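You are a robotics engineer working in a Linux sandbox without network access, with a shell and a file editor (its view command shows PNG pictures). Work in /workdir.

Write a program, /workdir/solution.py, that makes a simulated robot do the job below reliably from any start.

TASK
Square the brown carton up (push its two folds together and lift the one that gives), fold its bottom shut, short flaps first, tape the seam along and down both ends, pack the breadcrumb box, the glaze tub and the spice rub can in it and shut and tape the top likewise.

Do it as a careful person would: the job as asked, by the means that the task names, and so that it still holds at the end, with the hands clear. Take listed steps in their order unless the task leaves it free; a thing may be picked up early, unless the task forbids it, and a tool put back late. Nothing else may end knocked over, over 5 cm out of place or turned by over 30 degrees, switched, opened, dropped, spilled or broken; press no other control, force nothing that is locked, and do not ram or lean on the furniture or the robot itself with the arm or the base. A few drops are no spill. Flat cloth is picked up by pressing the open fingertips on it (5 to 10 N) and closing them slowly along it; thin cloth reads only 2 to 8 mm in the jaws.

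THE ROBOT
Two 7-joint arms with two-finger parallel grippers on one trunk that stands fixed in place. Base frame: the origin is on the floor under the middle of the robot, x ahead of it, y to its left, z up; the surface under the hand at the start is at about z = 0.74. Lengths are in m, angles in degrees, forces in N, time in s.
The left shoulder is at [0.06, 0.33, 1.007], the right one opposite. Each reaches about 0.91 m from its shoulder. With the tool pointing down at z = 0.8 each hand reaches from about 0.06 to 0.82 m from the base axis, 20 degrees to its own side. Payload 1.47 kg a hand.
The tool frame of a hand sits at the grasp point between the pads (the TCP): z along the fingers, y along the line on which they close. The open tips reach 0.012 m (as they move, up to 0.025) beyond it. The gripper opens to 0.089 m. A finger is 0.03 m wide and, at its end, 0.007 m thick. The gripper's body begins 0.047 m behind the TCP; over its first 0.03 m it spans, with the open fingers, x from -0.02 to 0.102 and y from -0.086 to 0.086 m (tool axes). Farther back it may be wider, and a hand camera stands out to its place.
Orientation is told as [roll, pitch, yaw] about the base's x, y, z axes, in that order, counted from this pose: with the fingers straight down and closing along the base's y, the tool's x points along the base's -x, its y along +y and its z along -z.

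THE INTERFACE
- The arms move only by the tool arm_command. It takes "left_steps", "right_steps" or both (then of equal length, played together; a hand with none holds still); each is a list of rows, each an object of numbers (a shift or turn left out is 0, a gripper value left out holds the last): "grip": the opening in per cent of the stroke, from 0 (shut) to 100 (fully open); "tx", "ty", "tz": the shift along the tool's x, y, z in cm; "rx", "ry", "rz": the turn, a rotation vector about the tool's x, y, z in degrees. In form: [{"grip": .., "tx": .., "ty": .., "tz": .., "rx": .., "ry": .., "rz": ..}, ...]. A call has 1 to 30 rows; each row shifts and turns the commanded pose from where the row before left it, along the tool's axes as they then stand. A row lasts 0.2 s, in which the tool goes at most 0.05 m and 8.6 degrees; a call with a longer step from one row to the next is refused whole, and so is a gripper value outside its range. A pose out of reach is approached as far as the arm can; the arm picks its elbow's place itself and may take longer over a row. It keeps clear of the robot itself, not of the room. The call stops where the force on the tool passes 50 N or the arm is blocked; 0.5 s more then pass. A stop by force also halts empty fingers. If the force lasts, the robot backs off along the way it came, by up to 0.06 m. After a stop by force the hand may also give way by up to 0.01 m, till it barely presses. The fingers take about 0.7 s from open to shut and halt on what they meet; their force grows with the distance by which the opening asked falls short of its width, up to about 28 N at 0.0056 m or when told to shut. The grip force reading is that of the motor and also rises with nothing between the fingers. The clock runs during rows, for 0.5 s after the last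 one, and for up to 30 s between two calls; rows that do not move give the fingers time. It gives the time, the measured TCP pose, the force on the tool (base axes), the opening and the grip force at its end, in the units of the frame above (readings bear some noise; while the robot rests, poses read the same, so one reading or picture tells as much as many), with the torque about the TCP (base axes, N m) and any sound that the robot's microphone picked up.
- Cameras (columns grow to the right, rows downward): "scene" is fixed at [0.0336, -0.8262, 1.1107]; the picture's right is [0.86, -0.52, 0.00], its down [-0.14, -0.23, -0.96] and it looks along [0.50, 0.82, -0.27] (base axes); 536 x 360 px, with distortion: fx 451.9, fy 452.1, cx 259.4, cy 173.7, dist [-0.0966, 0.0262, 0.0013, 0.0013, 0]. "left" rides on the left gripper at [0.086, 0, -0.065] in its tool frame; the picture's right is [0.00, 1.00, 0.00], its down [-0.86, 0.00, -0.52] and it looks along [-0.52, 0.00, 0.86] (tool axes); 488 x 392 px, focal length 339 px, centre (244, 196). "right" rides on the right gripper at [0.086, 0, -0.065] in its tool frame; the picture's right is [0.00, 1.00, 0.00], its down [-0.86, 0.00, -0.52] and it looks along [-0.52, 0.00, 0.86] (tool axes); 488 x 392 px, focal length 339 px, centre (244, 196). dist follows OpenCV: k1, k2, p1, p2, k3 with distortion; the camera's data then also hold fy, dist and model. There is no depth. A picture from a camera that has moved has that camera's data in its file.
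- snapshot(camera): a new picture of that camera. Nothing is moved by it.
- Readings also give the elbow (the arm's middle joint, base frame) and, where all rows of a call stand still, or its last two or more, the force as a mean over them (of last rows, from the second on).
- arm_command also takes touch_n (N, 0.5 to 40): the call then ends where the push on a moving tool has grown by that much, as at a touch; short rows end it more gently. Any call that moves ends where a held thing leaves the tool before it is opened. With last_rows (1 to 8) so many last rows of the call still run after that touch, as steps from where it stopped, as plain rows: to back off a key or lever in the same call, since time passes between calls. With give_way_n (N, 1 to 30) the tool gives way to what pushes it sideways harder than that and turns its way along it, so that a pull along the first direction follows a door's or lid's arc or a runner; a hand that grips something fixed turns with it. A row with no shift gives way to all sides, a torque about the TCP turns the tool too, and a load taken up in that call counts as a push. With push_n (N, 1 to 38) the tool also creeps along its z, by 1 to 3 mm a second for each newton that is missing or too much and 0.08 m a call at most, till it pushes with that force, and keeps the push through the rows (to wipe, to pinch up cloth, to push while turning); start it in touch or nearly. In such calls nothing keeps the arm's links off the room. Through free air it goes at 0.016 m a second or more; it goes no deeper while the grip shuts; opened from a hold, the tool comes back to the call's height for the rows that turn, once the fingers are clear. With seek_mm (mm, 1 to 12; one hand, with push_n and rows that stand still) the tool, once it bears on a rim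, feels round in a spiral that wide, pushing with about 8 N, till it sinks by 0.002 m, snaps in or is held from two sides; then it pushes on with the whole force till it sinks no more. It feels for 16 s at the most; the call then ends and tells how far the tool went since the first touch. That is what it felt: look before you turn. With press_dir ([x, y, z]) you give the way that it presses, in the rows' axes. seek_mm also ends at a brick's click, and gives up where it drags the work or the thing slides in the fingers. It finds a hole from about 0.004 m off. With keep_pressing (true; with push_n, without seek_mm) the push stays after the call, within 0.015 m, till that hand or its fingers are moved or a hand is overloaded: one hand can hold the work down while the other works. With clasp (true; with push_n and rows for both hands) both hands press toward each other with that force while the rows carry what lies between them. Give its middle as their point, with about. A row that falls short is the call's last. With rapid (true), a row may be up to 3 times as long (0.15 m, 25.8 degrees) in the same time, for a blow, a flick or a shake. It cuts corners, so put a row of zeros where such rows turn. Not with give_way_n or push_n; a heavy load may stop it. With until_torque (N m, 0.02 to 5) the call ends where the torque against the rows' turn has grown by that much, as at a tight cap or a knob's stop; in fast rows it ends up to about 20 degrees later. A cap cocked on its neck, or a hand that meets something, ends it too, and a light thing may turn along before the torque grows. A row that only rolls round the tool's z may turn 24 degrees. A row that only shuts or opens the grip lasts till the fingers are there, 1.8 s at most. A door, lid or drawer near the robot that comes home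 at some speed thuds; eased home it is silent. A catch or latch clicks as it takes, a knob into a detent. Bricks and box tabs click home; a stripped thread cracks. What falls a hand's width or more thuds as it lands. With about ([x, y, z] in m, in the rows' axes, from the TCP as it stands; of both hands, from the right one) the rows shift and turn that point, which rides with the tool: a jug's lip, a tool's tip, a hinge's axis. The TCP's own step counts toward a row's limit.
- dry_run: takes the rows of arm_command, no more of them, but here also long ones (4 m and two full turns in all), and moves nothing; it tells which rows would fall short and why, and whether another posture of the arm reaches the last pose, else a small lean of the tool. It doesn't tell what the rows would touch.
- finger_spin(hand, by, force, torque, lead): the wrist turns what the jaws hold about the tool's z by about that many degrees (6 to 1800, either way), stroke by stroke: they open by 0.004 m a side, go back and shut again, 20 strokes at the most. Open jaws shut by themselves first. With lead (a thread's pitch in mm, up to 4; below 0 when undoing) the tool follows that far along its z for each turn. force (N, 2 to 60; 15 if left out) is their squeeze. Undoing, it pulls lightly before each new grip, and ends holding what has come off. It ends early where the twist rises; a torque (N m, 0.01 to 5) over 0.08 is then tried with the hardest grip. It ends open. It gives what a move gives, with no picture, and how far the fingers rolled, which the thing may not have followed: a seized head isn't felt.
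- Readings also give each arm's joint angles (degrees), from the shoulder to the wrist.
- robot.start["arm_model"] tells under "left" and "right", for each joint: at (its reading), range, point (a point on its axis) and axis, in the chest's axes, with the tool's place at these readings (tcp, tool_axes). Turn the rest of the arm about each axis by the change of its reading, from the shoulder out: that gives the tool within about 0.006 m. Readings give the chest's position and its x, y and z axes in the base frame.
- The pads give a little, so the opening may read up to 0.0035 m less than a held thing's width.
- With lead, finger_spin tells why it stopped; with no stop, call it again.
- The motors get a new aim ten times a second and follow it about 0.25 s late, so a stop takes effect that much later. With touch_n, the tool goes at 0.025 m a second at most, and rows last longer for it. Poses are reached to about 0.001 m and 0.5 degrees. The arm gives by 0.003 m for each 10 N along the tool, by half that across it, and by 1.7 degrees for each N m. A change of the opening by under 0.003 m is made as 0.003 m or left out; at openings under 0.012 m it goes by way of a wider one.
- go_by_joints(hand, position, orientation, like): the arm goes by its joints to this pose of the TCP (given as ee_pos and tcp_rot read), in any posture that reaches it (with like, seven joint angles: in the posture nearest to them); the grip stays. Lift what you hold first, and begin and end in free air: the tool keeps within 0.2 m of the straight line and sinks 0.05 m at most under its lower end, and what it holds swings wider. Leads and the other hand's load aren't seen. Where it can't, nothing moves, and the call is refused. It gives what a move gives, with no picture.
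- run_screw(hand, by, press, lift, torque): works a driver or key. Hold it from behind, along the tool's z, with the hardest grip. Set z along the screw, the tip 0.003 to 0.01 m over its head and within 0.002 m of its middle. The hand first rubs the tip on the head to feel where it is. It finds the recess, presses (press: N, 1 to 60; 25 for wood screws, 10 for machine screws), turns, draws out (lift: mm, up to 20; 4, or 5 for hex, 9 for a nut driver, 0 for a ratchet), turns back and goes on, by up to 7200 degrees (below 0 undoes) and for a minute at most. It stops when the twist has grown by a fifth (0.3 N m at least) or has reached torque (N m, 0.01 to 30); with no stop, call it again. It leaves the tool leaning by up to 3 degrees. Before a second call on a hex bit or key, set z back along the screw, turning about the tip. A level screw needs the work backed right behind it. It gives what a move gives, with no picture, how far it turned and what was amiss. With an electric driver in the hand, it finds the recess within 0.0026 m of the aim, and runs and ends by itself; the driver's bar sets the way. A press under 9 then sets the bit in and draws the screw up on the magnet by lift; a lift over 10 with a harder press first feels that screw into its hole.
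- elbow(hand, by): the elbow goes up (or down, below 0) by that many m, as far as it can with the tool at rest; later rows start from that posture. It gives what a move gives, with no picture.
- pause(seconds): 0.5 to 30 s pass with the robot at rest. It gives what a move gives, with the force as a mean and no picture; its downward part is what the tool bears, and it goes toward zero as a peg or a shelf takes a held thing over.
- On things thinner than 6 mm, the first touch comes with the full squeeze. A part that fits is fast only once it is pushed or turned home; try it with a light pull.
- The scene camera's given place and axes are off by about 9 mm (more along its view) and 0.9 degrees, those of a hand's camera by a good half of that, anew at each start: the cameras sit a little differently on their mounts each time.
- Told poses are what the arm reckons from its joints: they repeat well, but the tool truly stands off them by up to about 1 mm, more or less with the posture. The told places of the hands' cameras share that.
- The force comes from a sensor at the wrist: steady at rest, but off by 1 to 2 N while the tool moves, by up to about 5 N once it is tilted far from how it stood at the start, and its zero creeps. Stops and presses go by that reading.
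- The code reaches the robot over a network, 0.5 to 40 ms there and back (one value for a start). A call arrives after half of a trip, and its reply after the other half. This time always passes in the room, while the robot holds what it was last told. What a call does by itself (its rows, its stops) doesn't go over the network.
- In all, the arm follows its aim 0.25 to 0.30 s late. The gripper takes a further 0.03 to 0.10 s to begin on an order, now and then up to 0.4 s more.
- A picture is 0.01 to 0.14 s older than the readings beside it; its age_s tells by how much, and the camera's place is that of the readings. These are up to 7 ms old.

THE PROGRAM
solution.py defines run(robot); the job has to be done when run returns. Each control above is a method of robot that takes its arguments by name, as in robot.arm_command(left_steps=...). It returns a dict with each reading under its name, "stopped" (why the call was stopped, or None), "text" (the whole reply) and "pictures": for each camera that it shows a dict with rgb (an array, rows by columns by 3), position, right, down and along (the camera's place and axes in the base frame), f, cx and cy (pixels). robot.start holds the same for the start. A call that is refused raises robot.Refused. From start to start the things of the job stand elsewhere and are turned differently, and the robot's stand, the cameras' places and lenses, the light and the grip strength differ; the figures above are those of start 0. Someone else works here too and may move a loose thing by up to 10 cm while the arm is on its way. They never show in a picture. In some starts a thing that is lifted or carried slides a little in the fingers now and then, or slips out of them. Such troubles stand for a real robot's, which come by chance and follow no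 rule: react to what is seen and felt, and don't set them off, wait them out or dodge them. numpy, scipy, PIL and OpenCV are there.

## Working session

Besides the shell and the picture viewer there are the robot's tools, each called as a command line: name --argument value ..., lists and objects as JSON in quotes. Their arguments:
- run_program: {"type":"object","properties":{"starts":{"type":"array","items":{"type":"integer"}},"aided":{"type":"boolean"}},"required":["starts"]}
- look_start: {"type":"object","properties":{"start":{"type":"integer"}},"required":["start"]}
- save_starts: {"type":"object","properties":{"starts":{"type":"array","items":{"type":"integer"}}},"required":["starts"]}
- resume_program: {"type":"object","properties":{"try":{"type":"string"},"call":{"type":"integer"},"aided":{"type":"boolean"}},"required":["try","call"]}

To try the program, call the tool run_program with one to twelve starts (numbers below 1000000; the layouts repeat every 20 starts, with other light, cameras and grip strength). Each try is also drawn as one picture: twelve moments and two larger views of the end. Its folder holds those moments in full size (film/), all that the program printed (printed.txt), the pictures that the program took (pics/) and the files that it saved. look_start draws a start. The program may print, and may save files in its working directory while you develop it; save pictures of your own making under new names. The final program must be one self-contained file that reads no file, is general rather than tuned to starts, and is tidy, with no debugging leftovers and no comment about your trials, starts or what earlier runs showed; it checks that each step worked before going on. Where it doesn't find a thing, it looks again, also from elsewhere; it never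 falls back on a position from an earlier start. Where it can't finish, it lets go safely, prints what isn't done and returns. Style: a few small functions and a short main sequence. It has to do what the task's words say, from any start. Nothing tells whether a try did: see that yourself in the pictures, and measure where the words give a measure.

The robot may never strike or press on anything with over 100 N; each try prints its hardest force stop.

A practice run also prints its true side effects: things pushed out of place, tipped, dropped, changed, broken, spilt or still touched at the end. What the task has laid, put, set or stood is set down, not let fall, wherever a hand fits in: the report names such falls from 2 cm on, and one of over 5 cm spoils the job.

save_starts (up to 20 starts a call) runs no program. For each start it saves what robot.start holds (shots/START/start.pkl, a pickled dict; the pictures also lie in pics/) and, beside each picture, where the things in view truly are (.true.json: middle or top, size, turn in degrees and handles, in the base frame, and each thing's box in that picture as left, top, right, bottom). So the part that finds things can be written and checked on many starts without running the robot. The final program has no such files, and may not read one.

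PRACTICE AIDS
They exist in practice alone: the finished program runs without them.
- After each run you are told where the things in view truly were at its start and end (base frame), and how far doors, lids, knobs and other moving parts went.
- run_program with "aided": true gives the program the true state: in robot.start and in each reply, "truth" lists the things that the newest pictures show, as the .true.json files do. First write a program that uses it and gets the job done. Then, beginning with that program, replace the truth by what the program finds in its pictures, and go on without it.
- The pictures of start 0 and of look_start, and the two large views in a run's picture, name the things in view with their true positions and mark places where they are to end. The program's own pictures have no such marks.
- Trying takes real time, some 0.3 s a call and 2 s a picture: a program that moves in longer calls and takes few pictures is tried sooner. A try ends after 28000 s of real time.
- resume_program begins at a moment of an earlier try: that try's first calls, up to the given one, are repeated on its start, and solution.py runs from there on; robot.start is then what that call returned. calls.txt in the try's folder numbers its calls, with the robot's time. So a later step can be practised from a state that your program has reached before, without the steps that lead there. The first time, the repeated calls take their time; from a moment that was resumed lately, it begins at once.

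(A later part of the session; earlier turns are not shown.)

run_program --starts '[40,41,42,43,44,45,46,47,48,49,50,51]' --aided true

```text
start 40: the program ran to its end; ended at 908 s after 489 calls; force stops 0; side effects: none; picture: runs/064_start40/film.png
truly, at the start (base frame, m): breadcrumb box middle [0.248, 0.148, 0.76], turned 167.0 degrees; brown carton inside top [0.32, -0.034, 0.818], turned -80.0 degrees; glaze tub middle [0.482, 0.167, 0.761], turned 135.0 degrees; spice rub can middle [0.387, 0.211, 0.758], turned 71.0 degrees; brown carton back top flap middle [0.477, -0.159, 0.751], turned to 0.0 degrees (shut 90.0, open 0.0); brown carton back wall middle [0.389, -0.174, 0.751], turned to 178.0 degrees (shut 90.0, open 0.0); brown carton right top flap middle [0.478, -0.189, 0.744], turned to -0.0 degrees (shut 90.0, open 0.0); brown carton front top flap middle [0.452, -0.011, 0.742], turned to 0.0 degrees (shut 90.0, open 0.0); brown carton left top flap middle [0.443, 0.018, 0.748], turned to 0.0 degrees (shut 90.0, open 0.0); brown carton right wall middle [0.395, -0.204, 0.744], turned to 2.0 degrees (shut 90.0, open 0.0); brown carton left wall middle [0.359, 0.004, 0.748], turned to 2.0 degrees (shut 90.0, open 0.0); brown carton back bottom flap middle [0.302, -0.189, 0.751], turned to 0.0 degrees (shut 90.0, open 0.0); carton leaflet middle [0.703, -0.194, 0.873], turned -90.0 degrees; brown carton right bottom flap middle [0.311, -0.218, 0.744], turned to -0.0 degrees (shut 90.0, open 0.0); brown carton front bottom flap middle [0.277, -0.041, 0.742], turned to 0.0 degrees (shut 90.0, open 0.0); brown carton left bottom flap middle [0.275, -0.011, 0.748], turned to 0.0 degrees (shut 90.0, open 0.0)
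truly, at the end (base frame, m): brown carton middle [0.427, -0.117, 0.792], turned -156.0 degrees; brown carton back top flap middle [0.375, -0.014, 0.843], turned to 90.2 degrees (shut 90.0, open 0.0); brown carton left top flap middle [0.456, -0.021, 0.839], turned to 89.9 degrees (shut 90.0, open 0.0); brown carton front top flap middle [0.411, -0.082, 0.843], turned to 90.2 degrees (shut 90.0, open 0.0); brown carton right top flap middle [0.33, -0.074, 0.839], turned to 89.9 degrees (shut 90.0, open 0.0); brown carton back wall middle [0.359, 0.021, 0.792], turned to 92.3 degrees (shut 90.0, open 0.0); brown carton left wall middle [0.491, -0.004, 0.792], turned to 87.7 degrees (shut 90.0, open 0.0); red tape gun middle [0.415, -0.45, 0.769], turned 37.0 degrees; brown carton right wall middle [0.295, -0.091, 0.792], turned to 87.7 degrees (shut 90.0, open 0.0)
truly, parts that move: brown carton back top flap turns from 90 (shut) to 0 (open) degrees: 0 at the start, -47.8 to 90.3 on the way, 90.2 at the end; brown carton back wall turns from 90 (shut) to 0 (open) degrees: 178 at the start, 45 to 178 on the way, 92.3 at the end; brown carton right top flap turns from 90 (shut) to 0 (open) degrees: -0 at the start, -0 to 122.9 on the way, 89.9 at the end; brown carton front top flap turns from 90 (shut) to 0 (open) degrees: 0 at the start, -44.3 to 90.3 on the way, 90.2 at the end; brown carton left top flap turns from 90 (shut) to 0 (open) degrees: 0 at the start, 0 to 123.3 on the way, 89.9 at the end; brown carton right wall turns from 90 (shut) to 0 (open) degrees: 2 at the start, 2 to 135 on the way, 87.7 at the end; brown carton left wall turns from 90 (shut) to 0 (open) degrees: 2 at the start, 2 to 135.1 on the way, 87.7 at the end; brown carton back bottom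 flap turns from 90 (shut) to 0 (open) degrees: 0 at the start, -2 to 90.3 on the way, 90 at the end

start 41: the program ran to its end; ended at 963 s after 552 calls; force stops 0; side effects: none; picture: runs/064_start41/film.png
truly, at the start (base frame, m): brown carton middle [0.456, -0.073, 0.742], turned -72.0 degrees; breadcrumb box middle [0.473, 0.094, 0.76], turned 10.0 degrees; brown carton inside top [0.413, -0.087, 0.818], turned -72.0 degrees; glaze tub middle [0.627, 0.359, 0.761], turned 16.0 degrees; spice rub can middle [0.363, 0.246, 0.758], turned 9.0 degrees; brown carton left wall middle [0.446, -0.045, 0.748], turned to 2.0 degrees (shut 90.0, open 0.0); brown carton back wall middle [0.502, -0.216, 0.751], turned to 178.0 degrees (shut 90.0, open 0.0); brown carton left bottom flap middle [0.366, -0.071, 0.748], turned to 0.0 degrees (shut 90.0, open 0.0); brown carton front bottom flap middle [0.371, -0.101, 0.742], turned to 0.0 degrees (shut 90.0, open 0.0); brown carton back bottom flap middle [0.418, -0.244, 0.751], turned to 0.0 degrees (shut 90.0, open 0.0); brown carton left top flap middle [0.527, -0.018, 0.748], turned to 0.0 degrees (shut 90.0, open 0.0); brown carton front top flap middle [0.54, -0.046, 0.742], turned to 0.0 degrees (shut 90.0, open 0.0); brown carton back top flap middle [0.587, -0.188, 0.751], turned to 0.0 degrees (shut 90.0, open 0.0); brown carton right bottom flap middle [0.431, -0.271, 0.744], turned to -0.0 degrees (shut 90.0, open 0.0); carton leaflet middle [0.724, -0.025, 0.873], turned -75.0 degrees; red tape gun middle [0.506, -0.402, 0.769], turned 22.0 degrees
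truly, at the end (base frame, m): brown carton middle [0.457, -0.154, 0.792], turned -163.0 degrees; brown carton back top flap middle [0.418, -0.045, 0.843], turned to 90.2 degrees (shut 90.0, open 0.0); brown carton left top flap middle [0.498, -0.063, 0.839], turned to 89.9 degrees (shut 90.0, open 0.0); brown carton right top flap middle [0.366, -0.1, 0.839], turned to 89.9 degrees (shut 90.0, open 0.0); brown carton front top flap middle [0.446, -0.117, 0.843], turned to 90.2 degrees (shut 90.0, open 0.0); brown carton back wall middle [0.407, -0.008, 0.792], turned to 92.4 degrees (shut 90.0, open 0.0); brown carton left wall middle [0.534, -0.05, 0.792], turned to 87.6 degrees (shut 90.0, open 0.0); brown carton right wall middle [0.33, -0.112, 0.792], turned to 87.6 degrees (shut 90.0, open 0.0); red tape gun middle [0.51, -0.401, 0.769], turned 24.0 degrees
truly, parts that move: brown carton left wall turns from 90 (shut) to 0 (open) degrees: 2 at the start, 2 to 135.1 on the way, 87.6 at the end; brown carton back wall turns from 90 (shut) to 0 (open) degrees: 178 at the start, 45 to 178 on the way, 92.4 at the end; brown carton left bottom flap turns from 90 (shut) to 0 (open) degrees: 0 at the start, 0 to 133.7 on the way, 89.7 at the end; brown carton front bottom flap turns from 90 (shut) to 0 (open) degrees: 0 at the start, 0 to 90.3 on the way, 90 at the end; brown carton back bottom flap turns from 90 (shut) to 0 (open) degrees: 0 at the start, -2.1 to 90.3 on the way, 90 at the end; brown carton left top flap turns from 90 (shut) to 0 (open) degrees: 0 at the start, 0 to 121.5 on the way, 89.9 at the end; brown carton front top flap turns from 90 (shut) to 0 (open) degrees: 0 at the start, -43 to 90.3 on the way, 90.2 at the end; brown carton back top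 flap turns from 90 (shut) to 0 (open) degrees: 0 at the start, -46.6 to 90.3 on the way, 90.2 at the end

start 42: the program ran to its end; ended at 940 s after 521 calls; force stops 0; side effects: none; picture: runs/064_start42/film.png
truly, at the start (base frame, m): breadcrumb box middle [0.269, 0.131, 0.76], turned -114.0 degrees; brown carton inside top [0.274, -0.096, 0.818], turned -79.0 degrees; glaze tub middle [0.442, 0.134, 0.761], turned 12.0 degrees; spice rub can middle [0.429, 0.243, 0.758], turned -160.0 degrees; carton leaflet middle [0.693, -0.057, 0.873], turned -84.0 degrees; brown carton back top flap middle [0.433, -0.218, 0.751], turned to 0.0 degrees (shut 90.0, open 0.0); brown carton right top flap middle [0.435, -0.249, 0.744], turned to -0.0 degrees (shut 90.0, open 0.0); brown carton left top flap middle [0.395, -0.042, 0.748], turned to 0.0 degrees (shut 90.0, open 0.0); brown carton back wall middle [0.346, -0.235, 0.751], turned to 178.0 degrees (shut 90.0, open 0.0); brown carton right wall middle [0.352, -0.265, 0.744], turned to 2.0 degrees (shut 90.0, open 0.0); red tape gun middle [0.508, -0.499, 0.769], turned -6.0 degrees; brown carton left wall middle [0.312, -0.058, 0.748], turned to 2.0 degrees (shut 90.0, open 0.0); brown carton back bottom flap middle [0.259, -0.252, 0.751], turned to 0.0 degrees (shut 90.0, open 0.0); brown carton right bottom flap middle [0.268, -0.281, 0.744], turned to -0.0 degrees (shut 90.0, open 0.0); brown carton front bottom flap middle [0.23, -0.105, 0.742], turned to 0.0 degrees (shut 90.0, open 0.0); brown carton left bottom flap middle [0.228, -0.075, 0.748], turned to 0.0 degrees (shut 90.0, open 0.0)
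truly, at the end (base frame, m): brown carton middle [0.416, -0.099, 0.792], turned -153.0 degrees; brown carton left top flap middle [0.441, -0.003, 0.839], turned to 90.0 degrees (shut 90.0, open 0.0); brown carton back top flap middle [0.358, 0.001, 0.843], turned to 90.3 degrees (shut 90.0, open 0.0); brown carton front top flap middle [0.399, -0.065, 0.843], turned to 90.2 degrees (shut 90.0, open 0.0); brown carton right top flap middle [0.316, -0.062, 0.839], turned to 90.0 degrees (shut 90.0, open 0.0); brown carton left wall middle [0.474, 0.016, 0.792], turned to 87.5 degrees (shut 90.0, open 0.0); brown carton back wall middle [0.341, 0.035, 0.792], turned to 92.5 degrees (shut 90.0, open 0.0); brown carton right wall middle [0.283, -0.08, 0.792], turned to 87.5 degrees (shut 90.0, open 0.0)
truly, parts that move: brown carton back top flap turns from 90 (shut) to 0 (open) degrees: 0 at the start, -44.5 to 90.3 on the way, 90.3 at the end; brown carton right top flap turns from 90 (shut) to 0 (open) degrees: -0 at the start, -0 to 125.1 on the way, 90 at the end; brown carton left top flap turns from 90 (shut) to 0 (open) degrees: 0 at the start, 0 to 123.3 on the way, 90 at the end; brown carton back wall turns from 90 (shut) to 0 (open) degrees: 178 at the start, 45 to 178 on the way, 92.5 at the end; brown carton right wall turns from 90 (shut) to 0 (open) degrees: 2 at the start, 2 to 135 on the way, 87.5 at the end; brown carton left wall turns from 90 (shut) to 0 (open) degrees: 2 at the start, 2 to 135.1 on the way, 87.5 at the end; brown carton back bottom flap turns from 90 (shut) to 0 (open) degrees: 0 at the start, -2 to 90.3 on the way, 90 at the end; brown carton right bottom flap turns from 90 (shut) to 0 (open) degrees: -0 at the start, -0 to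 132.6 on the way, 89.7 at the end

start 43: the program ran to its end; ended at 879 s after 503 calls; force stops 0; side effects: none; picture: runs/064_start43/film.png
truly, at the start (base frame, m): brown carton middle [0.42, -0.078, 0.742], turned -77.0 degrees; breadcrumb box middle [0.414, 0.238, 0.76], turned -94.0 degrees; brown carton inside top [0.377, -0.088, 0.818], turned -77.0 degrees; glaze tub middle [0.397, 0.092, 0.761], turned -76.0 degrees; spice rub can middle [0.599, 0.102, 0.758], turned -159.0 degrees; brown carton right top flap middle [0.544, -0.234, 0.744], turned to -0.0 degrees (shut 90.0, open 0.0); brown carton back top flap middle [0.541, -0.203, 0.751], turned to 0.0 degrees (shut 90.0, open 0.0); brown carton right wall middle [0.462, -0.253, 0.744], turned to 2.0 degrees (shut 90.0, open 0.0); brown carton back wall middle [0.455, -0.224, 0.751], turned to 178.0 degrees (shut 90.0, open 0.0); red tape gun middle [0.51, -0.461, 0.769], turned -8.0 degrees; brown carton right bottom flap middle [0.379, -0.272, 0.744], turned to -0.0 degrees (shut 90.0, open 0.0); brown carton back bottom flap middle [0.368, -0.244, 0.751], turned to 0.0 degrees (shut 90.0, open 0.0); brown carton front top flap middle [0.507, -0.057, 0.742], turned to 0.0 degrees (shut 90.0, open 0.0); carton leaflet middle [0.799, -0.118, 0.873], turned -82.0 degrees; brown carton left top flap middle [0.496, -0.029, 0.748], turned to 0.0 degrees (shut 90.0, open 0.0); brown carton left wall middle [0.414, -0.048, 0.748], turned to 2.0 degrees (shut 90.0, open 0.0)
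truly, at the end (base frame, m): brown carton middle [0.499, -0.186, 0.792], turned -171.0 degrees; brown carton back top flap middle [0.475, -0.073, 0.843], turned to 90.2 degrees (shut 90.0, open 0.0); brown carton right top flap middle [0.416, -0.121, 0.839], turned to 89.9 degrees (shut 90.0, open 0.0); brown carton left top flap middle [0.552, -0.101, 0.839], turned to 89.9 degrees (shut 90.0, open 0.0); brown carton front top flap middle [0.493, -0.148, 0.843], turned to 90.2 degrees (shut 90.0, open 0.0); brown carton back wall middle [0.468, -0.035, 0.792], turned to 92.4 degrees (shut 90.0, open 0.0); brown carton right wall middle [0.378, -0.128, 0.792], turned to 87.6 degrees (shut 90.0, open 0.0); brown carton left wall middle [0.589, -0.093, 0.792], turned to 87.6 degrees (shut 90.0, open 0.0); red tape gun middle [0.519, -0.46, 0.769], turned -6.0 degrees
truly, parts that move: brown carton right top flap turns from 90 (shut) to 0 (open) degrees: -0 at the start, -0 to 123.7 on the way, 89.9 at the end; brown carton back top flap turns from 90 (shut) to 0 (open) degrees: 0 at the start, -44.9 to 90.3 on the way, 90.2 at the end; brown carton right wall turns from 90 (shut) to 0 (open) degrees: 2 at the start, 2 to 135 on the way, 87.6 at the end; brown carton back wall turns from 90 (shut) to 0 (open) degrees: 178 at the start, 45 to 178 on the way, 92.4 at the end; brown carton right bottom flap turns from 90 (shut) to 0 (open) degrees: -0 at the start, -0 to 135.4 on the way, 89.7 at the end; brown carton back bottom flap turns from 90 (shut) to 0 (open) degrees: 0 at the start, -2.2 to 90.3 on the way, 90 at the end; brown carton front top flap turns from 90 (shut) to 0 (open) degrees: 0 at the start, -43.6 to 90.3 on the way, 90.2 at the end; brown carton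 left top flap turns from 90 (shut) to 0 (open) degrees: 0 at the start, 0 to 123.4 on the way, 89.9 at the end

start 44: the program ran to its end; ended at 875 s after 513 calls; force stops 0; side effects: none; picture: runs/064_start44/film.png
truly, at the start (base frame, m): brown carton middle [0.421, 0.042, 0.742], turned -96.0 degrees; breadcrumb box middle [0.52, 0.402, 0.76], turned 174.0 degrees; brown carton inside top [0.377, 0.046, 0.818], turned -96.0 degrees; glaze tub middle [0.533, 0.195, 0.761], turned 77.0 degrees; spice rub can middle [0.377, 0.39, 0.758], turned 138.0 degrees; brown carton back top flap middle [0.494, -0.116, 0.751], turned to 0.0 degrees (shut 90.0, open 0.0); brown carton back wall middle [0.406, -0.107, 0.751], turned to 178.0 degrees (shut 90.0, open 0.0); brown carton front top flap middle [0.509, 0.033, 0.742], turned to 0.0 degrees (shut 90.0, open 0.0); brown carton left top flap middle [0.509, 0.063, 0.748], turned to 0.0 degrees (shut 90.0, open 0.0); brown carton left wall middle [0.424, 0.072, 0.748], turned to 2.0 degrees (shut 90.0, open 0.0); brown carton back bottom flap middle [0.318, -0.098, 0.751], turned to 0.0 degrees (shut 90.0, open 0.0); brown carton front bottom flap middle [0.333, 0.051, 0.742], turned to 0.0 degrees (shut 90.0, open 0.0); brown carton left bottom flap middle [0.34, 0.08, 0.748], turned to 0.0 degrees (shut 90.0, open 0.0); carton leaflet middle [0.795, -0.094, 0.873], turned -91.0 degrees; red tape gun middle [0.52, -0.402, 0.769], turned -1.0 degrees
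truly, at the end (base frame, m): brown carton middle [0.497, -0.184, 0.792], turned -170.0 degrees; brown carton back top flap middle [0.472, -0.071, 0.843], turned to 90.2 degrees (shut 90.0, open 0.0); brown carton right top flap middle [0.413, -0.118, 0.839], turned to 89.9 degrees (shut 90.0, open 0.0); brown carton left top flap middle [0.549, -0.098, 0.839], turned to 89.9 degrees (shut 90.0, open 0.0); brown carton front top flap middle [0.491, -0.146, 0.843], turned to 90.1 degrees (shut 90.0, open 0.0); brown carton back wall middle [0.465, -0.033, 0.792], turned to 92.5 degrees (shut 90.0, open 0.0); brown carton right wall middle [0.376, -0.126, 0.792], turned to 87.5 degrees (shut 90.0, open 0.0); brown carton left wall middle [0.586, -0.09, 0.792], turned to 87.5 degrees (shut 90.0, open 0.0); red tape gun middle [0.524, -0.4, 0.769], turned 0.0 degrees
truly, parts that move: brown carton back top flap turns from 90 (shut) to 0 (open) degrees: 0 at the start, -44.3 to 90.3 on the way, 90.2 at the end; brown carton back wall turns from 90 (shut) to 0 (open) degrees: 178 at the start, 45 to 178 on the way, 92.5 at the end; brown carton front top flap turns from 90 (shut) to 0 (open) degrees: 0 at the start, -43.1 to 90.3 on the way, 90.1 at the end; brown carton left top flap turns from 90 (shut) to 0 (open) degrees: 0 at the start, 0 to 123.5 on the way, 89.9 at the end; brown carton left wall turns from 90 (shut) to 0 (open) degrees: 2 at the start, 2 to 135.1 on the way, 87.5 at the end; brown carton back bottom flap turns from 90 (shut) to 0 (open) degrees: 0 at the start, -2.2 to 90.3 on the way, 90 at the end; brown carton front bottom flap turns from 90 (shut) to 0 (open) degrees: 0 at the start, 0 to 90.3 on the way, 90 at the end; brown carton left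 bottom flap turns from 90 (shut) to 0 (open) degrees: 0 at the start, 0 to 136.5 on the way, 89.7 at the end

start 45: the program ran to its end; ended at 919 s after 521 calls; force stops 0; side effects: none; picture: runs/064_start45/film.png
truly, at the start (base frame, m): brown carton middle [0.43, -0.073, 0.742], turned -90.0 degrees; breadcrumb box middle [0.388, 0.125, 0.76], turned -124.0 degrees; brown carton inside top [0.385, -0.073, 0.818], turned -90.0 degrees; glaze tub middle [0.491, 0.086, 0.761], turned 125.0 degrees; spice rub can middle [0.599, 0.223, 0.758], turned -80.0 degrees; brown carton back wall middle [0.43, -0.223, 0.751], turned to 178.0 degrees (shut 90.0, open 0.0); brown carton back top flap middle [0.519, -0.223, 0.751], turned to 0.0 degrees (shut 90.0, open 0.0); brown carton back bottom flap middle [0.341, -0.223, 0.751], turned to 0.0 degrees (shut 90.0, open 0.0); brown carton left wall middle [0.43, -0.043, 0.748], turned to 2.0 degrees (shut 90.0, open 0.0); brown carton front top flap middle [0.519, -0.073, 0.742], turned to 0.0 degrees (shut 90.0, open 0.0); brown carton front bottom flap middle [0.341, -0.073, 0.742], turned to 0.0 degrees (shut 90.0, open 0.0); brown carton left top flap middle [0.515, -0.043, 0.748], turned to 0.0 degrees (shut 90.0, open 0.0); brown carton left bottom flap middle [0.345, -0.043, 0.748], turned to 0.0 degrees (shut 90.0, open 0.0); carton leaflet middle [0.734, -0.148, 0.873], turned -90.0 degrees; red tape gun middle [0.459, -0.484, 0.769], turned 10.0 degrees
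truly, at the end (base frame, m): brown carton middle [0.452, -0.15, 0.792], turned -162.0 degrees; brown carton back top flap middle [0.411, -0.042, 0.843], turned to 90.2 degrees (shut 90.0, open 0.0); brown carton left top flap middle [0.492, -0.058, 0.839], turned to 89.9 degrees (shut 90.0, open 0.0); brown carton front top flap middle [0.441, -0.114, 0.843], turned to 90.2 degrees (shut 90.0, open 0.0); brown carton right top flap middle [0.36, -0.098, 0.839], turned to 89.9 degrees (shut 90.0, open 0.0); brown carton back wall middle [0.399, -0.006, 0.792], turned to 92.3 degrees (shut 90.0, open 0.0); brown carton left wall middle [0.527, -0.045, 0.792], turned to 87.7 degrees (shut 90.0, open 0.0); brown carton right wall middle [0.324, -0.111, 0.792], turned to 87.7 degrees (shut 90.0, open 0.0); red tape gun middle [0.461, -0.483, 0.769], turned 11.0 degrees
truly, parts that move: brown carton back wall turns from 90 (shut) to 0 (open) degrees: 178 at the start, 45 to 178 on the way, 92.3 at the end; brown carton back top flap turns from 90 (shut) to 0 (open) degrees: 0 at the start, -43.5 to 90.3 on the way, 90.2 at the end; brown carton back bottom flap turns from 90 (shut) to 0 (open) degrees: 0 at the start, -2 to 90.3 on the way, 90 at the end; brown carton left wall turns from 90 (shut) to 0 (open) degrees: 2 at the start, 2 to 135.1 on the way, 87.7 at the end; brown carton front top flap turns from 90 (shut) to 0 (open) degrees: 0 at the start, -42.5 to 90.3 on the way, 90.2 at the end; brown carton front bottom flap turns from 90 (shut) to 0 (open) degrees: 0 at the start, 0 to 90.3 on the way, 90 at the end; brown carton left top flap turns from 90 (shut) to 0 (open) degrees: 0 at the start, 0 to 121.9 on the way, 89.9 at the end; brown carton left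 bottom flap turns from 90 (shut) to 0 (open) degrees: 0 at the start, 0 to 133.1 on the way, 89.7 at the end

start 46: the program ran to its end; ended at 913 s after 525 calls; force stops 0; side effects: none; picture: runs/064_start46/film.png
truly, at the start (base frame, m): brown carton middle [0.486, -0.054, 0.742], turned -78.0 degrees; breadcrumb box middle [0.473, 0.236, 0.76], turned -7.0 degrees; brown carton inside top [0.442, -0.064, 0.818], turned -78.0 degrees; glaze tub middle [0.356, 0.104, 0.761], turned -39.0 degrees; spice rub can middle [0.574, 0.255, 0.758], turned 149.0 degrees; brown carton back wall middle [0.518, -0.201, 0.751], turned to 178.0 degrees (shut 90.0, open 0.0); brown carton left wall middle [0.48, -0.025, 0.748], turned to 2.0 degrees (shut 90.0, open 0.0); brown carton back bottom flap middle [0.431, -0.22, 0.751], turned to 0.0 degrees (shut 90.0, open 0.0); brown carton front bottom flap middle [0.399, -0.073, 0.742], turned to 0.0 degrees (shut 90.0, open 0.0); brown carton left bottom flap middle [0.397, -0.043, 0.748], turned to 0.0 degrees (shut 90.0, open 0.0); brown carton back top flap middle [0.605, -0.182, 0.751], turned to 0.0 degrees (shut 90.0, open 0.0); brown carton front top flap middle [0.573, -0.035, 0.742], turned to 0.0 degrees (shut 90.0, open 0.0); brown carton left top flap middle [0.562, -0.007, 0.748], turned to 0.0 degrees (shut 90.0, open 0.0); brown carton right bottom flap middle [0.441, -0.248, 0.744], turned to -0.0 degrees (shut 90.0, open 0.0); brown carton right top flap middle [0.607, -0.212, 0.744], turned to -0.0 degrees (shut 90.0, open 0.0); carton leaflet middle [0.756, -0.154, 0.873], turned -89.0 degrees
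truly, at the end (base frame, m): brown carton middle [0.47, -0.179, 0.792], turned -166.0 degrees; brown carton back top flap middle [0.437, -0.068, 0.843], turned to 90.2 degrees (shut 90.0, open 0.0); brown carton left top flap middle [0.516, -0.09, 0.839], turned to 89.9 degrees (shut 90.0, open 0.0); brown carton right top flap middle [0.382, -0.119, 0.839], turned to 89.9 degrees (shut 90.0, open 0.0); brown carton front top flap middle [0.461, -0.142, 0.843], turned to 90.2 degrees (shut 90.0, open 0.0); brown carton back wall middle [0.428, -0.031, 0.792], turned to 92.5 degrees (shut 90.0, open 0.0); red tape gun middle [0.457, -0.413, 0.769], turned 18.0 degrees; brown carton left wall middle [0.553, -0.079, 0.792], turned to 87.5 degrees (shut 90.0, open 0.0); brown carton right wall middle [0.345, -0.13, 0.792], turned to 87.5 degrees (shut 90.0, open 0.0)
truly, parts that move: brown carton back wall turns from 90 (shut) to 0 (open) degrees: 178 at the start, 45 to 178 on the way, 92.5 at the end; brown carton left wall turns from 90 (shut) to 0 (open) degrees: 2 at the start, 2 to 135.1 on the way, 87.5 at the end; brown carton back bottom flap turns from 90 (shut) to 0 (open) degrees: 0 at the start, -2.1 to 90.3 on the way, 90 at the end; brown carton front bottom flap turns from 90 (shut) to 0 (open) degrees: 0 at the start, 0 to 90.3 on the way, 90 at the end; brown carton left bottom flap turns from 90 (shut) to 0 (open) degrees: 0 at the start, 0 to 136 on the way, 89.7 at the end; brown carton back top flap turns from 90 (shut) to 0 (open) degrees: 0 at the start, -43.8 to 90.3 on the way, 90.2 at the end; brown carton front top flap turns from 90 (shut) to 0 (open) degrees: 0 at the start, -40.9 to 90.3 on the way, 90.2 at the end; brown carton left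 top flap turns from 90 (shut) to 0 (open) degrees: 0 at the start, 0 to 121.8 on the way, 89.9 at the end

start 47: the program ran to its end; ended at 926 s after 508 calls; force stops 0; side effects: none; picture: runs/064_start47/film.png
truly, at the start (base frame, m): brown carton middle [0.363, -0.042, 0.742], turned -86.0 degrees; breadcrumb box middle [0.489, 0.178, 0.76], turned 96.0 degrees; brown carton inside top [0.318, -0.045, 0.818], turned -86.0 degrees; glaze tub middle [0.319, 0.246, 0.761], turned 2.0 degrees; spice rub can middle [0.436, 0.328, 0.758], turned 100.0 degrees; brown carton back top flap middle [0.462, -0.185, 0.751], turned to 0.0 degrees (shut 90.0, open 0.0); brown carton right top flap middle [0.46, -0.216, 0.744], turned to -0.0 degrees (shut 90.0, open 0.0); carton leaflet middle [0.684, -0.098, 0.873], turned -90.0 degrees; brown carton front top flap middle [0.452, -0.036, 0.742], turned to 0.0 degrees (shut 90.0, open 0.0); brown carton back wall middle [0.373, -0.191, 0.751], turned to 178.0 degrees (shut 90.0, open 0.0); brown carton left top flap middle [0.446, -0.006, 0.748], turned to 0.0 degrees (shut 90.0, open 0.0); brown carton right wall middle [0.375, -0.221, 0.744], turned to 2.0 degrees (shut 90.0, open 0.0); brown carton left wall middle [0.361, -0.012, 0.748], turned to 2.0 degrees (shut 90.0, open 0.0); brown carton back bottom flap middle [0.284, -0.197, 0.751], turned to 0.0 degrees (shut 90.0, open 0.0); brown carton right bottom flap middle [0.29, -0.227, 0.744], turned to -0.0 degrees (shut 90.0, open 0.0); brown carton front bottom flap middle [0.274, -0.048, 0.742], turned to 0.0 degrees (shut 90.0, open 0.0)
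truly, at the end (base frame, m): brown carton middle [0.414, -0.09, 0.792], turned -152.0 degrees; brown carton left top flap middle [0.437, 0.008, 0.839], turned to 90.0 degrees (shut 90.0, open 0.0); brown carton back top flap middle [0.355, 0.01, 0.843], turned to 90.3 degrees (shut 90.0, open 0.0); brown carton front top flap middle [0.396, -0.056, 0.843], turned to 90.2 degrees (shut 90.0, open 0.0); brown carton right top flap middle [0.314, -0.054, 0.839], turned to 90.0 degrees (shut 90.0, open 0.0); brown carton left wall middle [0.47, 0.027, 0.792], turned to 87.9 degrees (shut 90.0, open 0.0); brown carton back wall middle [0.338, 0.044, 0.792], turned to 92.1 degrees (shut 90.0, open 0.0); red tape gun middle [0.414, -0.433, 0.769], turned 11.0 degrees; brown carton right wall middle [0.281, -0.072, 0.792], turned to 87.9 degrees (shut 90.0, open 0.0)
truly, parts that move: brown carton back top flap turns from 90 (shut) to 0 (open) degrees: 0 at the start, -46.3 to 90.3 on the way, 90.3 at the end; brown carton right top flap turns from 90 (shut) to 0 (open) degrees: -0 at the start, -0 to 124.3 on the way, 90 at the end; brown carton front top flap turns from 90 (shut) to 0 (open) degrees: 0 at the start, -44.7 to 90.3 on the way, 90.2 at the end; brown carton back wall turns from 90 (shut) to 0 (open) degrees: 178 at the start, 45 to 178 on the way, 92.1 at the end; brown carton left top flap turns from 90 (shut) to 0 (open) degrees: 0 at the start, 0 to 121.9 on the way, 90 at the end; brown carton right wall turns from 90 (shut) to 0 (open) degrees: 2 at the start, 2 to 135 on the way, 87.9 at the end; brown carton left wall turns from 90 (shut) to 0 (open) degrees: 2 at the start, 2 to 135.1 on the way, 87.9 at the end; brown carton back bottom flap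 turns from 90 (shut) to 0 (open) degrees: 0 at the start, -2.1 to 90.3 on the way, 90 at the end

start 48: the program ran to its end; ended at 941 s after 512 calls; force stops 0; side effects: none; picture: runs/064_start48/film.png
truly, at the start (base frame, m): brown carton middle [0.36, -0.031, 0.742], turned -67.0 degrees; breadcrumb box middle [0.497, 0.169, 0.76], turned 166.0 degrees; brown carton inside top [0.319, -0.048, 0.818], turned -67.0 degrees; glaze tub middle [0.511, 0.288, 0.761], turned 110.0 degrees; spice rub can middle [0.377, 0.236, 0.758], turned 2.0 degrees; brown carton back wall middle [0.417, -0.169, 0.751], turned to 178.0 degrees (shut 90.0, open 0.0); brown carton back top flap middle [0.499, -0.135, 0.751], turned to 0.0 degrees (shut 90.0, open 0.0); brown carton right wall middle [0.429, -0.197, 0.744], turned to 2.0 degrees (shut 90.0, open 0.0); brown carton right top flap middle [0.507, -0.164, 0.744], turned to -0.0 degrees (shut 90.0, open 0.0); brown carton back bottom flap middle [0.335, -0.203, 0.751], turned to 0.0 degrees (shut 90.0, open 0.0); brown carton right bottom flap middle [0.35, -0.23, 0.744], turned to -0.0 degrees (shut 90.0, open 0.0); brown carton front top flap middle [0.442, 0.003, 0.742], turned to 0.0 degrees (shut 90.0, open 0.0); brown carton left wall middle [0.348, -0.003, 0.748], turned to 2.0 degrees (shut 90.0, open 0.0); brown carton left top flap middle [0.427, 0.03, 0.748], turned to 0.0 degrees (shut 90.0, open 0.0); brown carton front bottom flap middle [0.278, -0.065, 0.742], turned to 0.0 degrees (shut 90.0, open 0.0); brown carton left bottom flap middle [0.27, -0.035, 0.748], turned to 0.0 degrees (shut 90.0, open 0.0)
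truly, at the end (base frame, m): brown carton middle [0.437, -0.134, 0.792], turned -159.0 degrees; brown carton back top flap middle [0.39, -0.028, 0.843], turned to 90.2 degrees (shut 90.0, open 0.0); brown carton left top flap middle [0.471, -0.04, 0.839], turned to 89.9 degrees (shut 90.0, open 0.0); brown carton front top flap middle [0.423, -0.098, 0.843], turned to 90.2 degrees (shut 90.0, open 0.0); brown carton right top flap middle [0.342, -0.086, 0.839], turned to 89.9 degrees (shut 90.0, open 0.0); brown carton back wall middle [0.377, 0.007, 0.792], turned to 92.3 degrees (shut 90.0, open 0.0); brown carton left wall middle [0.506, -0.025, 0.792], turned to 87.7 degrees (shut 90.0, open 0.0); red tape gun middle [0.488, -0.454, 0.769], turned 16.0 degrees; brown carton right wall middle [0.307, -0.101, 0.792], turned to 87.7 degrees (shut 90.0, open 0.0)
truly, parts that move: brown carton back wall turns from 90 (shut) to 0 (open) degrees: 178 at the start, 45 to 178 on the way, 92.3 at the end; brown carton back top flap turns from 90 (shut) to 0 (open) degrees: 0 at the start, -47.8 to 90.3 on the way, 90.2 at the end; brown carton right wall turns from 90 (shut) to 0 (open) degrees: 2 at the start, 2 to 135 on the way, 87.7 at the end; brown carton right top flap turns from 90 (shut) to 0 (open) degrees: -0 at the start, -0 to 123.3 on the way, 89.9 at the end; brown carton back bottom flap turns from 90 (shut) to 0 (open) degrees: 0 at the start, -2.1 to 90.3 on the way, 90 at the end; brown carton right bottom flap turns from 90 (shut) to 0 (open) degrees: -0 at the start, -0 to 127.9 on the way, 89.7 at the end; brown carton front top flap turns from 90 (shut) to 0 (open) degrees: 0 at the start, -44.8 to 90.3 on the way, 90.2 at the end; brown carton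 left wall turns from 90 (shut) to 0 (open) degrees: 2 at the start, 2 to 135.1 on the way, 87.7 at the end

start 49: the program ran to its end; ended at 909 s after 519 calls; force stops 0; side effects: none; picture: runs/064_start49/film.png
truly, at the start (base frame, m): breadcrumb box middle [0.364, 0.116, 0.76], turned -106.0 degrees; brown carton inside top [0.356, -0.095, 0.818], turned -103.0 degrees; glaze tub middle [0.506, 0.123, 0.761], turned -120.0 degrees; spice rub can middle [0.343, 0.245, 0.758], turned 16.0 degrees; brown carton back wall middle [0.366, -0.252, 0.751], turned to 178.0 degrees (shut 90.0, open 0.0); brown carton back top flap middle [0.452, -0.272, 0.751], turned to 0.0 degrees (shut 90.0, open 0.0); brown carton front top flap middle [0.486, -0.126, 0.742], turned to 0.0 degrees (shut 90.0, open 0.0); brown carton left wall middle [0.406, -0.076, 0.748], turned to 2.0 degrees (shut 90.0, open 0.0); brown carton left top flap middle [0.489, -0.095, 0.748], turned to 0.0 degrees (shut 90.0, open 0.0); brown carton back bottom flap middle [0.279, -0.231, 0.751], turned to 0.0 degrees (shut 90.0, open 0.0); brown carton front bottom flap middle [0.313, -0.085, 0.742], turned to 0.0 degrees (shut 90.0, open 0.0); brown carton left bottom flap middle [0.324, -0.057, 0.748], turned to 0.0 degrees (shut 90.0, open 0.0); red tape gun middle [0.524, -0.465, 0.769], turned 10.0 degrees; carton leaflet middle [0.782, -0.107, 0.873], turned -106.0 degrees
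truly, at the end (base frame, m): brown carton middle [0.488, -0.184, 0.792], turned -169.0 degrees; brown carton back top flap middle [0.461, -0.071, 0.843], turned to 90.2 degrees (shut 90.0, open 0.0); brown carton right top flap middle [0.403, -0.121, 0.839], turned to 89.9 degrees (shut 90.0, open 0.0); brown carton left top flap middle [0.538, -0.097, 0.839], turned to 89.9 degrees (shut 90.0, open 0.0); brown carton front top flap middle [0.481, -0.146, 0.843], turned to 90.2 degrees (shut 90.0, open 0.0); brown carton back wall middle [0.453, -0.034, 0.792], turned to 92.3 degrees (shut 90.0, open 0.0); brown carton right wall middle [0.366, -0.129, 0.792], turned to 87.7 degrees (shut 90.0, open 0.0); brown carton left wall middle [0.576, -0.088, 0.792], turned to 87.7 degrees (shut 90.0, open 0.0); red tape gun middle [0.53, -0.463, 0.769], turned 11.0 degrees
truly, parts that move: brown carton back wall turns from 90 (shut) to 0 (open) degrees: 178 at the start, 45 to 178 on the way, 92.3 at the end; brown carton back top flap turns from 90 (shut) to 0 (open) degrees: 0 at the start, -43.5 to 90.3 on the way, 90.2 at the end; brown carton front top flap turns from 90 (shut) to 0 (open) degrees: 0 at the start, -41.6 to 90.3 on the way, 90.2 at the end; brown carton left wall turns from 90 (shut) to 0 (open) degrees: 2 at the start, 2 to 135.1 on the way, 87.7 at the end; brown carton left top flap turns from 90 (shut) to 0 (open) degrees: 0 at the start, 0 to 122.4 on the way, 89.9 at the end; brown carton back bottom flap turns from 90 (shut) to 0 (open) degrees: 0 at the start, -2.1 to 90.3 on the way, 90 at the end; brown carton front bottom flap turns from 90 (shut) to 0 (open) degrees: 0 at the start, 0 to 90.3 on the way, 90 at the end; brown carton left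 bottom flap turns from 90 (shut) to 0 (open) degrees: 0 at the start, 0 to 146.6 on the way, 89.7 at the end

start 50: the program ran to its end; ended at 508 s after 290 calls; force stops 0; side effects: none; picture: runs/064_start50/film.png
truly, at the start (base frame, m): breadcrumb box middle [0.265, 0.249, 0.76], turned -168.0 degrees; brown carton inside top [0.349, -0.008, 0.818], turned -94.0 degrees; glaze tub middle [0.411, 0.372, 0.761], turned 154.0 degrees; spice rub can middle [0.547, 0.333, 0.758], turned -40.0 degrees; brown carton front top flap middle [0.483, -0.016, 0.742], turned to 0.0 degrees (shut 90.0, open 0.0); brown carton back top flap middle [0.473, -0.166, 0.751], turned to 0.0 degrees (shut 90.0, open 0.0); brown carton left top flap middle [0.481, 0.014, 0.748], turned to 0.0 degrees (shut 90.0, open 0.0); brown carton back wall middle [0.384, -0.16, 0.751], turned to 178.0 degrees (shut 90.0, open 0.0); brown carton left wall middle [0.396, 0.019, 0.748], turned to 2.0 degrees (shut 90.0, open 0.0); carton leaflet middle [0.684, -0.048, 0.873], turned -90.0 degrees; brown carton right wall middle [0.382, -0.19, 0.744], turned to 2.0 degrees (shut 90.0, open 0.0); brown carton front bottom flap middle [0.305, -0.005, 0.742], turned to 0.0 degrees (shut 90.0, open 0.0); brown carton left bottom flap middle [0.311, 0.025, 0.748], turned to 0.0 degrees (shut 90.0, open 0.0); brown carton back bottom flap middle [0.295, -0.154, 0.751], turned to 0.0 degrees (shut 90.0, open 0.0); brown carton right bottom flap middle [0.297, -0.185, 0.744], turned to -0.0 degrees (shut 90.0, open 0.0); red tape gun middle [0.409, -0.384, 0.769], turned 10.0 degrees
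truly, at the end (base frame, m): brown carton middle [0.415, -0.111, 0.792], turned -90.0 degrees; breadcrumb box middle [0.265, 0.249, 0.76], turned -168.0 degrees; brown carton inside top [0.338, -0.11, 0.748], turned -90.0 degrees; spice rub can middle [0.547, 0.333, 0.758], turned -40.0 degrees; brown carton left top flap middle [0.339, -0.006, 0.878], turned to 0.0 degrees (shut 90.0, open 0.0); brown carton left wall middle [0.339, -0.006, 0.793], turned to 87.6 degrees (shut 90.0, open 0.0); brown carton left bottom flap middle [0.34, -0.045, 0.746], turned to 89.9 degrees (shut 90.0, open 0.0); brown carton back top flap middle [0.246, -0.116, 0.878], turned to -25.1 degrees (shut 90.0, open 0.0); brown carton back wall middle [0.262, -0.116, 0.793], turned to 92.4 degrees (shut 90.0, open 0.0); brown carton front top flap middle [0.43, -0.111, 0.878], turned to -22.8 degrees (shut 90.0, open 0.0); brown carton back bottom flap middle [0.3, -0.116, 0.742], turned to 89.8 degrees (shut 90.0, open 0.0); brown carton front bottom flap middle [0.377, -0.111, 0.742], turned to 90.2 degrees (shut 90.0, open 0.0)
truly, parts that move: brown carton front top flap turns from 90 (shut) to 0 (open) degrees: 0 at the start, -45.6 to 1.8 on the way, -22.8 at the end; brown carton back top flap turns from 90 (shut) to 0 (open) degrees: 0 at the start, -50.2 to 3.8 on the way, -25.1 at the end; brown carton left top flap turns from 90 (shut) to 0 (open) degrees: 0 at the start, 0 to 0 on the way, 0 at the end; brown carton back wall turns from 90 (shut) to 0 (open) degrees: 178 at the start, 45 to 178 on the way, 92.4 at the end; brown carton left wall turns from 90 (shut) to 0 (open) degrees: 2 at the start, 2 to 135.1 on the way, 87.6 at the end; brown carton right wall turns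 from 90 (shut) to 0 (open) degrees: 2 at the start, 2 to 135 on the way, 87.6 at the end; brown carton front bottom flap turns from 90 (shut) to 0 (open) degrees: 0 at the start, 0 to 90.3 on the way, 90.2 at the end; brown carton left bottom flap turns from 90 (shut) to 0 (open) degrees: 0 at the start, 0 to 136.2 on the way, 89.9 at the end
Broke off: the right hand fell short of its aim.
Trying to pack the breadcrumb box: the right hand fell short of its aim.
Trying to pack the breadcrumb box: the right hand fell short of its aim.
Trying to pack the breadcrumb box: the right hand fell short of its aim.
Trying to pack the breadcrumb box: the right hand fell short of its aim.
Trying to pack the breadcrumb box: the right hand fell short of its aim.
Not done: pack the breadcrumb box; pack the glaze tub; pack the spice rub can; raise the top's long flaps; fold the top's short flaps; turn the top's seam to the tape gun; fold the top's long flaps; tape the top; put the tape gun back
Trying to take the hands away: the right hand fell short of its aim.
Trying to take the hands away: the right hand fell short of its aim.
Trying to take the hands away: the right hand fell short of its aim.
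Trying to take the hands away: the right hand fell short of its aim.
Trying to take the hands away: the right hand fell short of its aim.

start 51: the program ran to its end; ended at 1143 s after 637 calls; force stops 0; side effects: none; picture: runs/064_start51/film.png
truly, at the start (base frame, m): breadcrumb box middle [0.315, 0.184, 0.76], turned 2.0 degrees; brown carton inside top [0.43, -0.017, 0.818], turned -124.0 degrees; glaze tub middle [0.529, 0.207, 0.761], turned 138.0 degrees; spice rub can middle [0.636, 0.268, 0.758], turned 76.0 degrees; brown carton left wall middle [0.484, -0.017, 0.748], turned to 2.0 degrees (shut 90.0, open 0.0); brown carton back wall middle [0.383, -0.166, 0.751], turned to 178.0 degrees (shut 90.0, open 0.0); brown carton front top flap middle [0.541, -0.092, 0.742], turned to 0.0 degrees (shut 90.0, open 0.0); brown carton left top flap middle [0.554, -0.065, 0.748], turned to 0.0 degrees (shut 90.0, open 0.0); brown carton back top flap middle [0.456, -0.216, 0.751], turned to 0.0 degrees (shut 90.0, open 0.0); brown carton left bottom flap middle [0.414, 0.031, 0.748], turned to 0.0 degrees (shut 90.0, open 0.0); brown carton front bottom flap middle [0.394, 0.008, 0.742], turned to 0.0 degrees (shut 90.0, open 0.0); brown carton right wall middle [0.366, -0.191, 0.744], turned to 2.0 degrees (shut 90.0, open 0.0); brown carton back bottom flap middle [0.309, -0.116, 0.751], turned to 0.0 degrees (shut 90.0, open 0.0); brown carton right top flap middle [0.436, -0.238, 0.744], turned to -0.0 degrees (shut 90.0, open 0.0); brown carton right bottom flap middle [0.295, -0.143, 0.744], turned to -0.0 degrees (shut 90.0, open 0.0); carton leaflet middle [0.738, -0.011, 0.873], turned -86.0 degrees
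truly, at the end (base frame, m): brown carton middle [0.457, -0.159, 0.792], turned -163.0 degrees; brown carton back top flap middle [0.418, -0.05, 0.843], turned to 90.2 degrees (shut 90.0, open 0.0); brown carton left top flap middle [0.498, -0.068, 0.839], turned to 89.9 degrees (shut 90.0, open 0.0); brown carton right top flap middle [0.366, -0.105, 0.839], turned to 89.9 degrees (shut 90.0, open 0.0); brown carton front top flap middle [0.446, -0.123, 0.843], turned to 90.2 degrees (shut 90.0, open 0.0); brown carton back wall middle [0.407, -0.014, 0.792], turned to 92.5 degrees (shut 90.0, open 0.0); brown carton left wall middle [0.534, -0.056, 0.792], turned to 87.5 degrees (shut 90.0, open 0.0); brown carton right wall middle [0.33, -0.117, 0.792], turned to 87.5 degrees (shut 90.0, open 0.0); red tape gun middle [0.519, -0.391, 0.769], turned 8.0 degrees
truly, parts that move: brown carton left wall turns from 90 (shut) to 0 (open) degrees: 2 at the start, 2 to 135.1 on the way, 87.5 at the end; brown carton back wall turns from 90 (shut) to 0 (open) degrees: 178 at the start, 45 to 178 on the way, 92.5 at the end; brown carton front top flap turns from 90 (shut) to 0 (open) degrees: 0 at the start, -41.3 to 90.3 on the way, 90.2 at the end; brown carton left top flap turns from 90 (shut) to 0 (open) degrees: 0 at the start, 0 to 128.2 on the way, 89.9 at the end; brown carton back top flap turns from 90 (shut) to 0 (open) degrees: 0 at the start, -45.4 to 90.3 on the way, 90.2 at the end; brown carton left bottom flap turns from 90 (shut) to 0 (open) degrees: 0 at the start, 0 to 149.3 on the way, 89.7 at the end; brown carton front bottom flap turns from 90 (shut) to 0 (open) degrees: 0 at the start, 0 to 90.3 on the way, 90 at the end; brown carton right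 wall turns from 90 (shut) to 0 (open) degrees: 2 at the start, 2 to 135 on the way, 87.5 at the end
Trying to square the carton: the hands did not get to the carton.
Trying to square the carton: the hands did not get to the carton.
```

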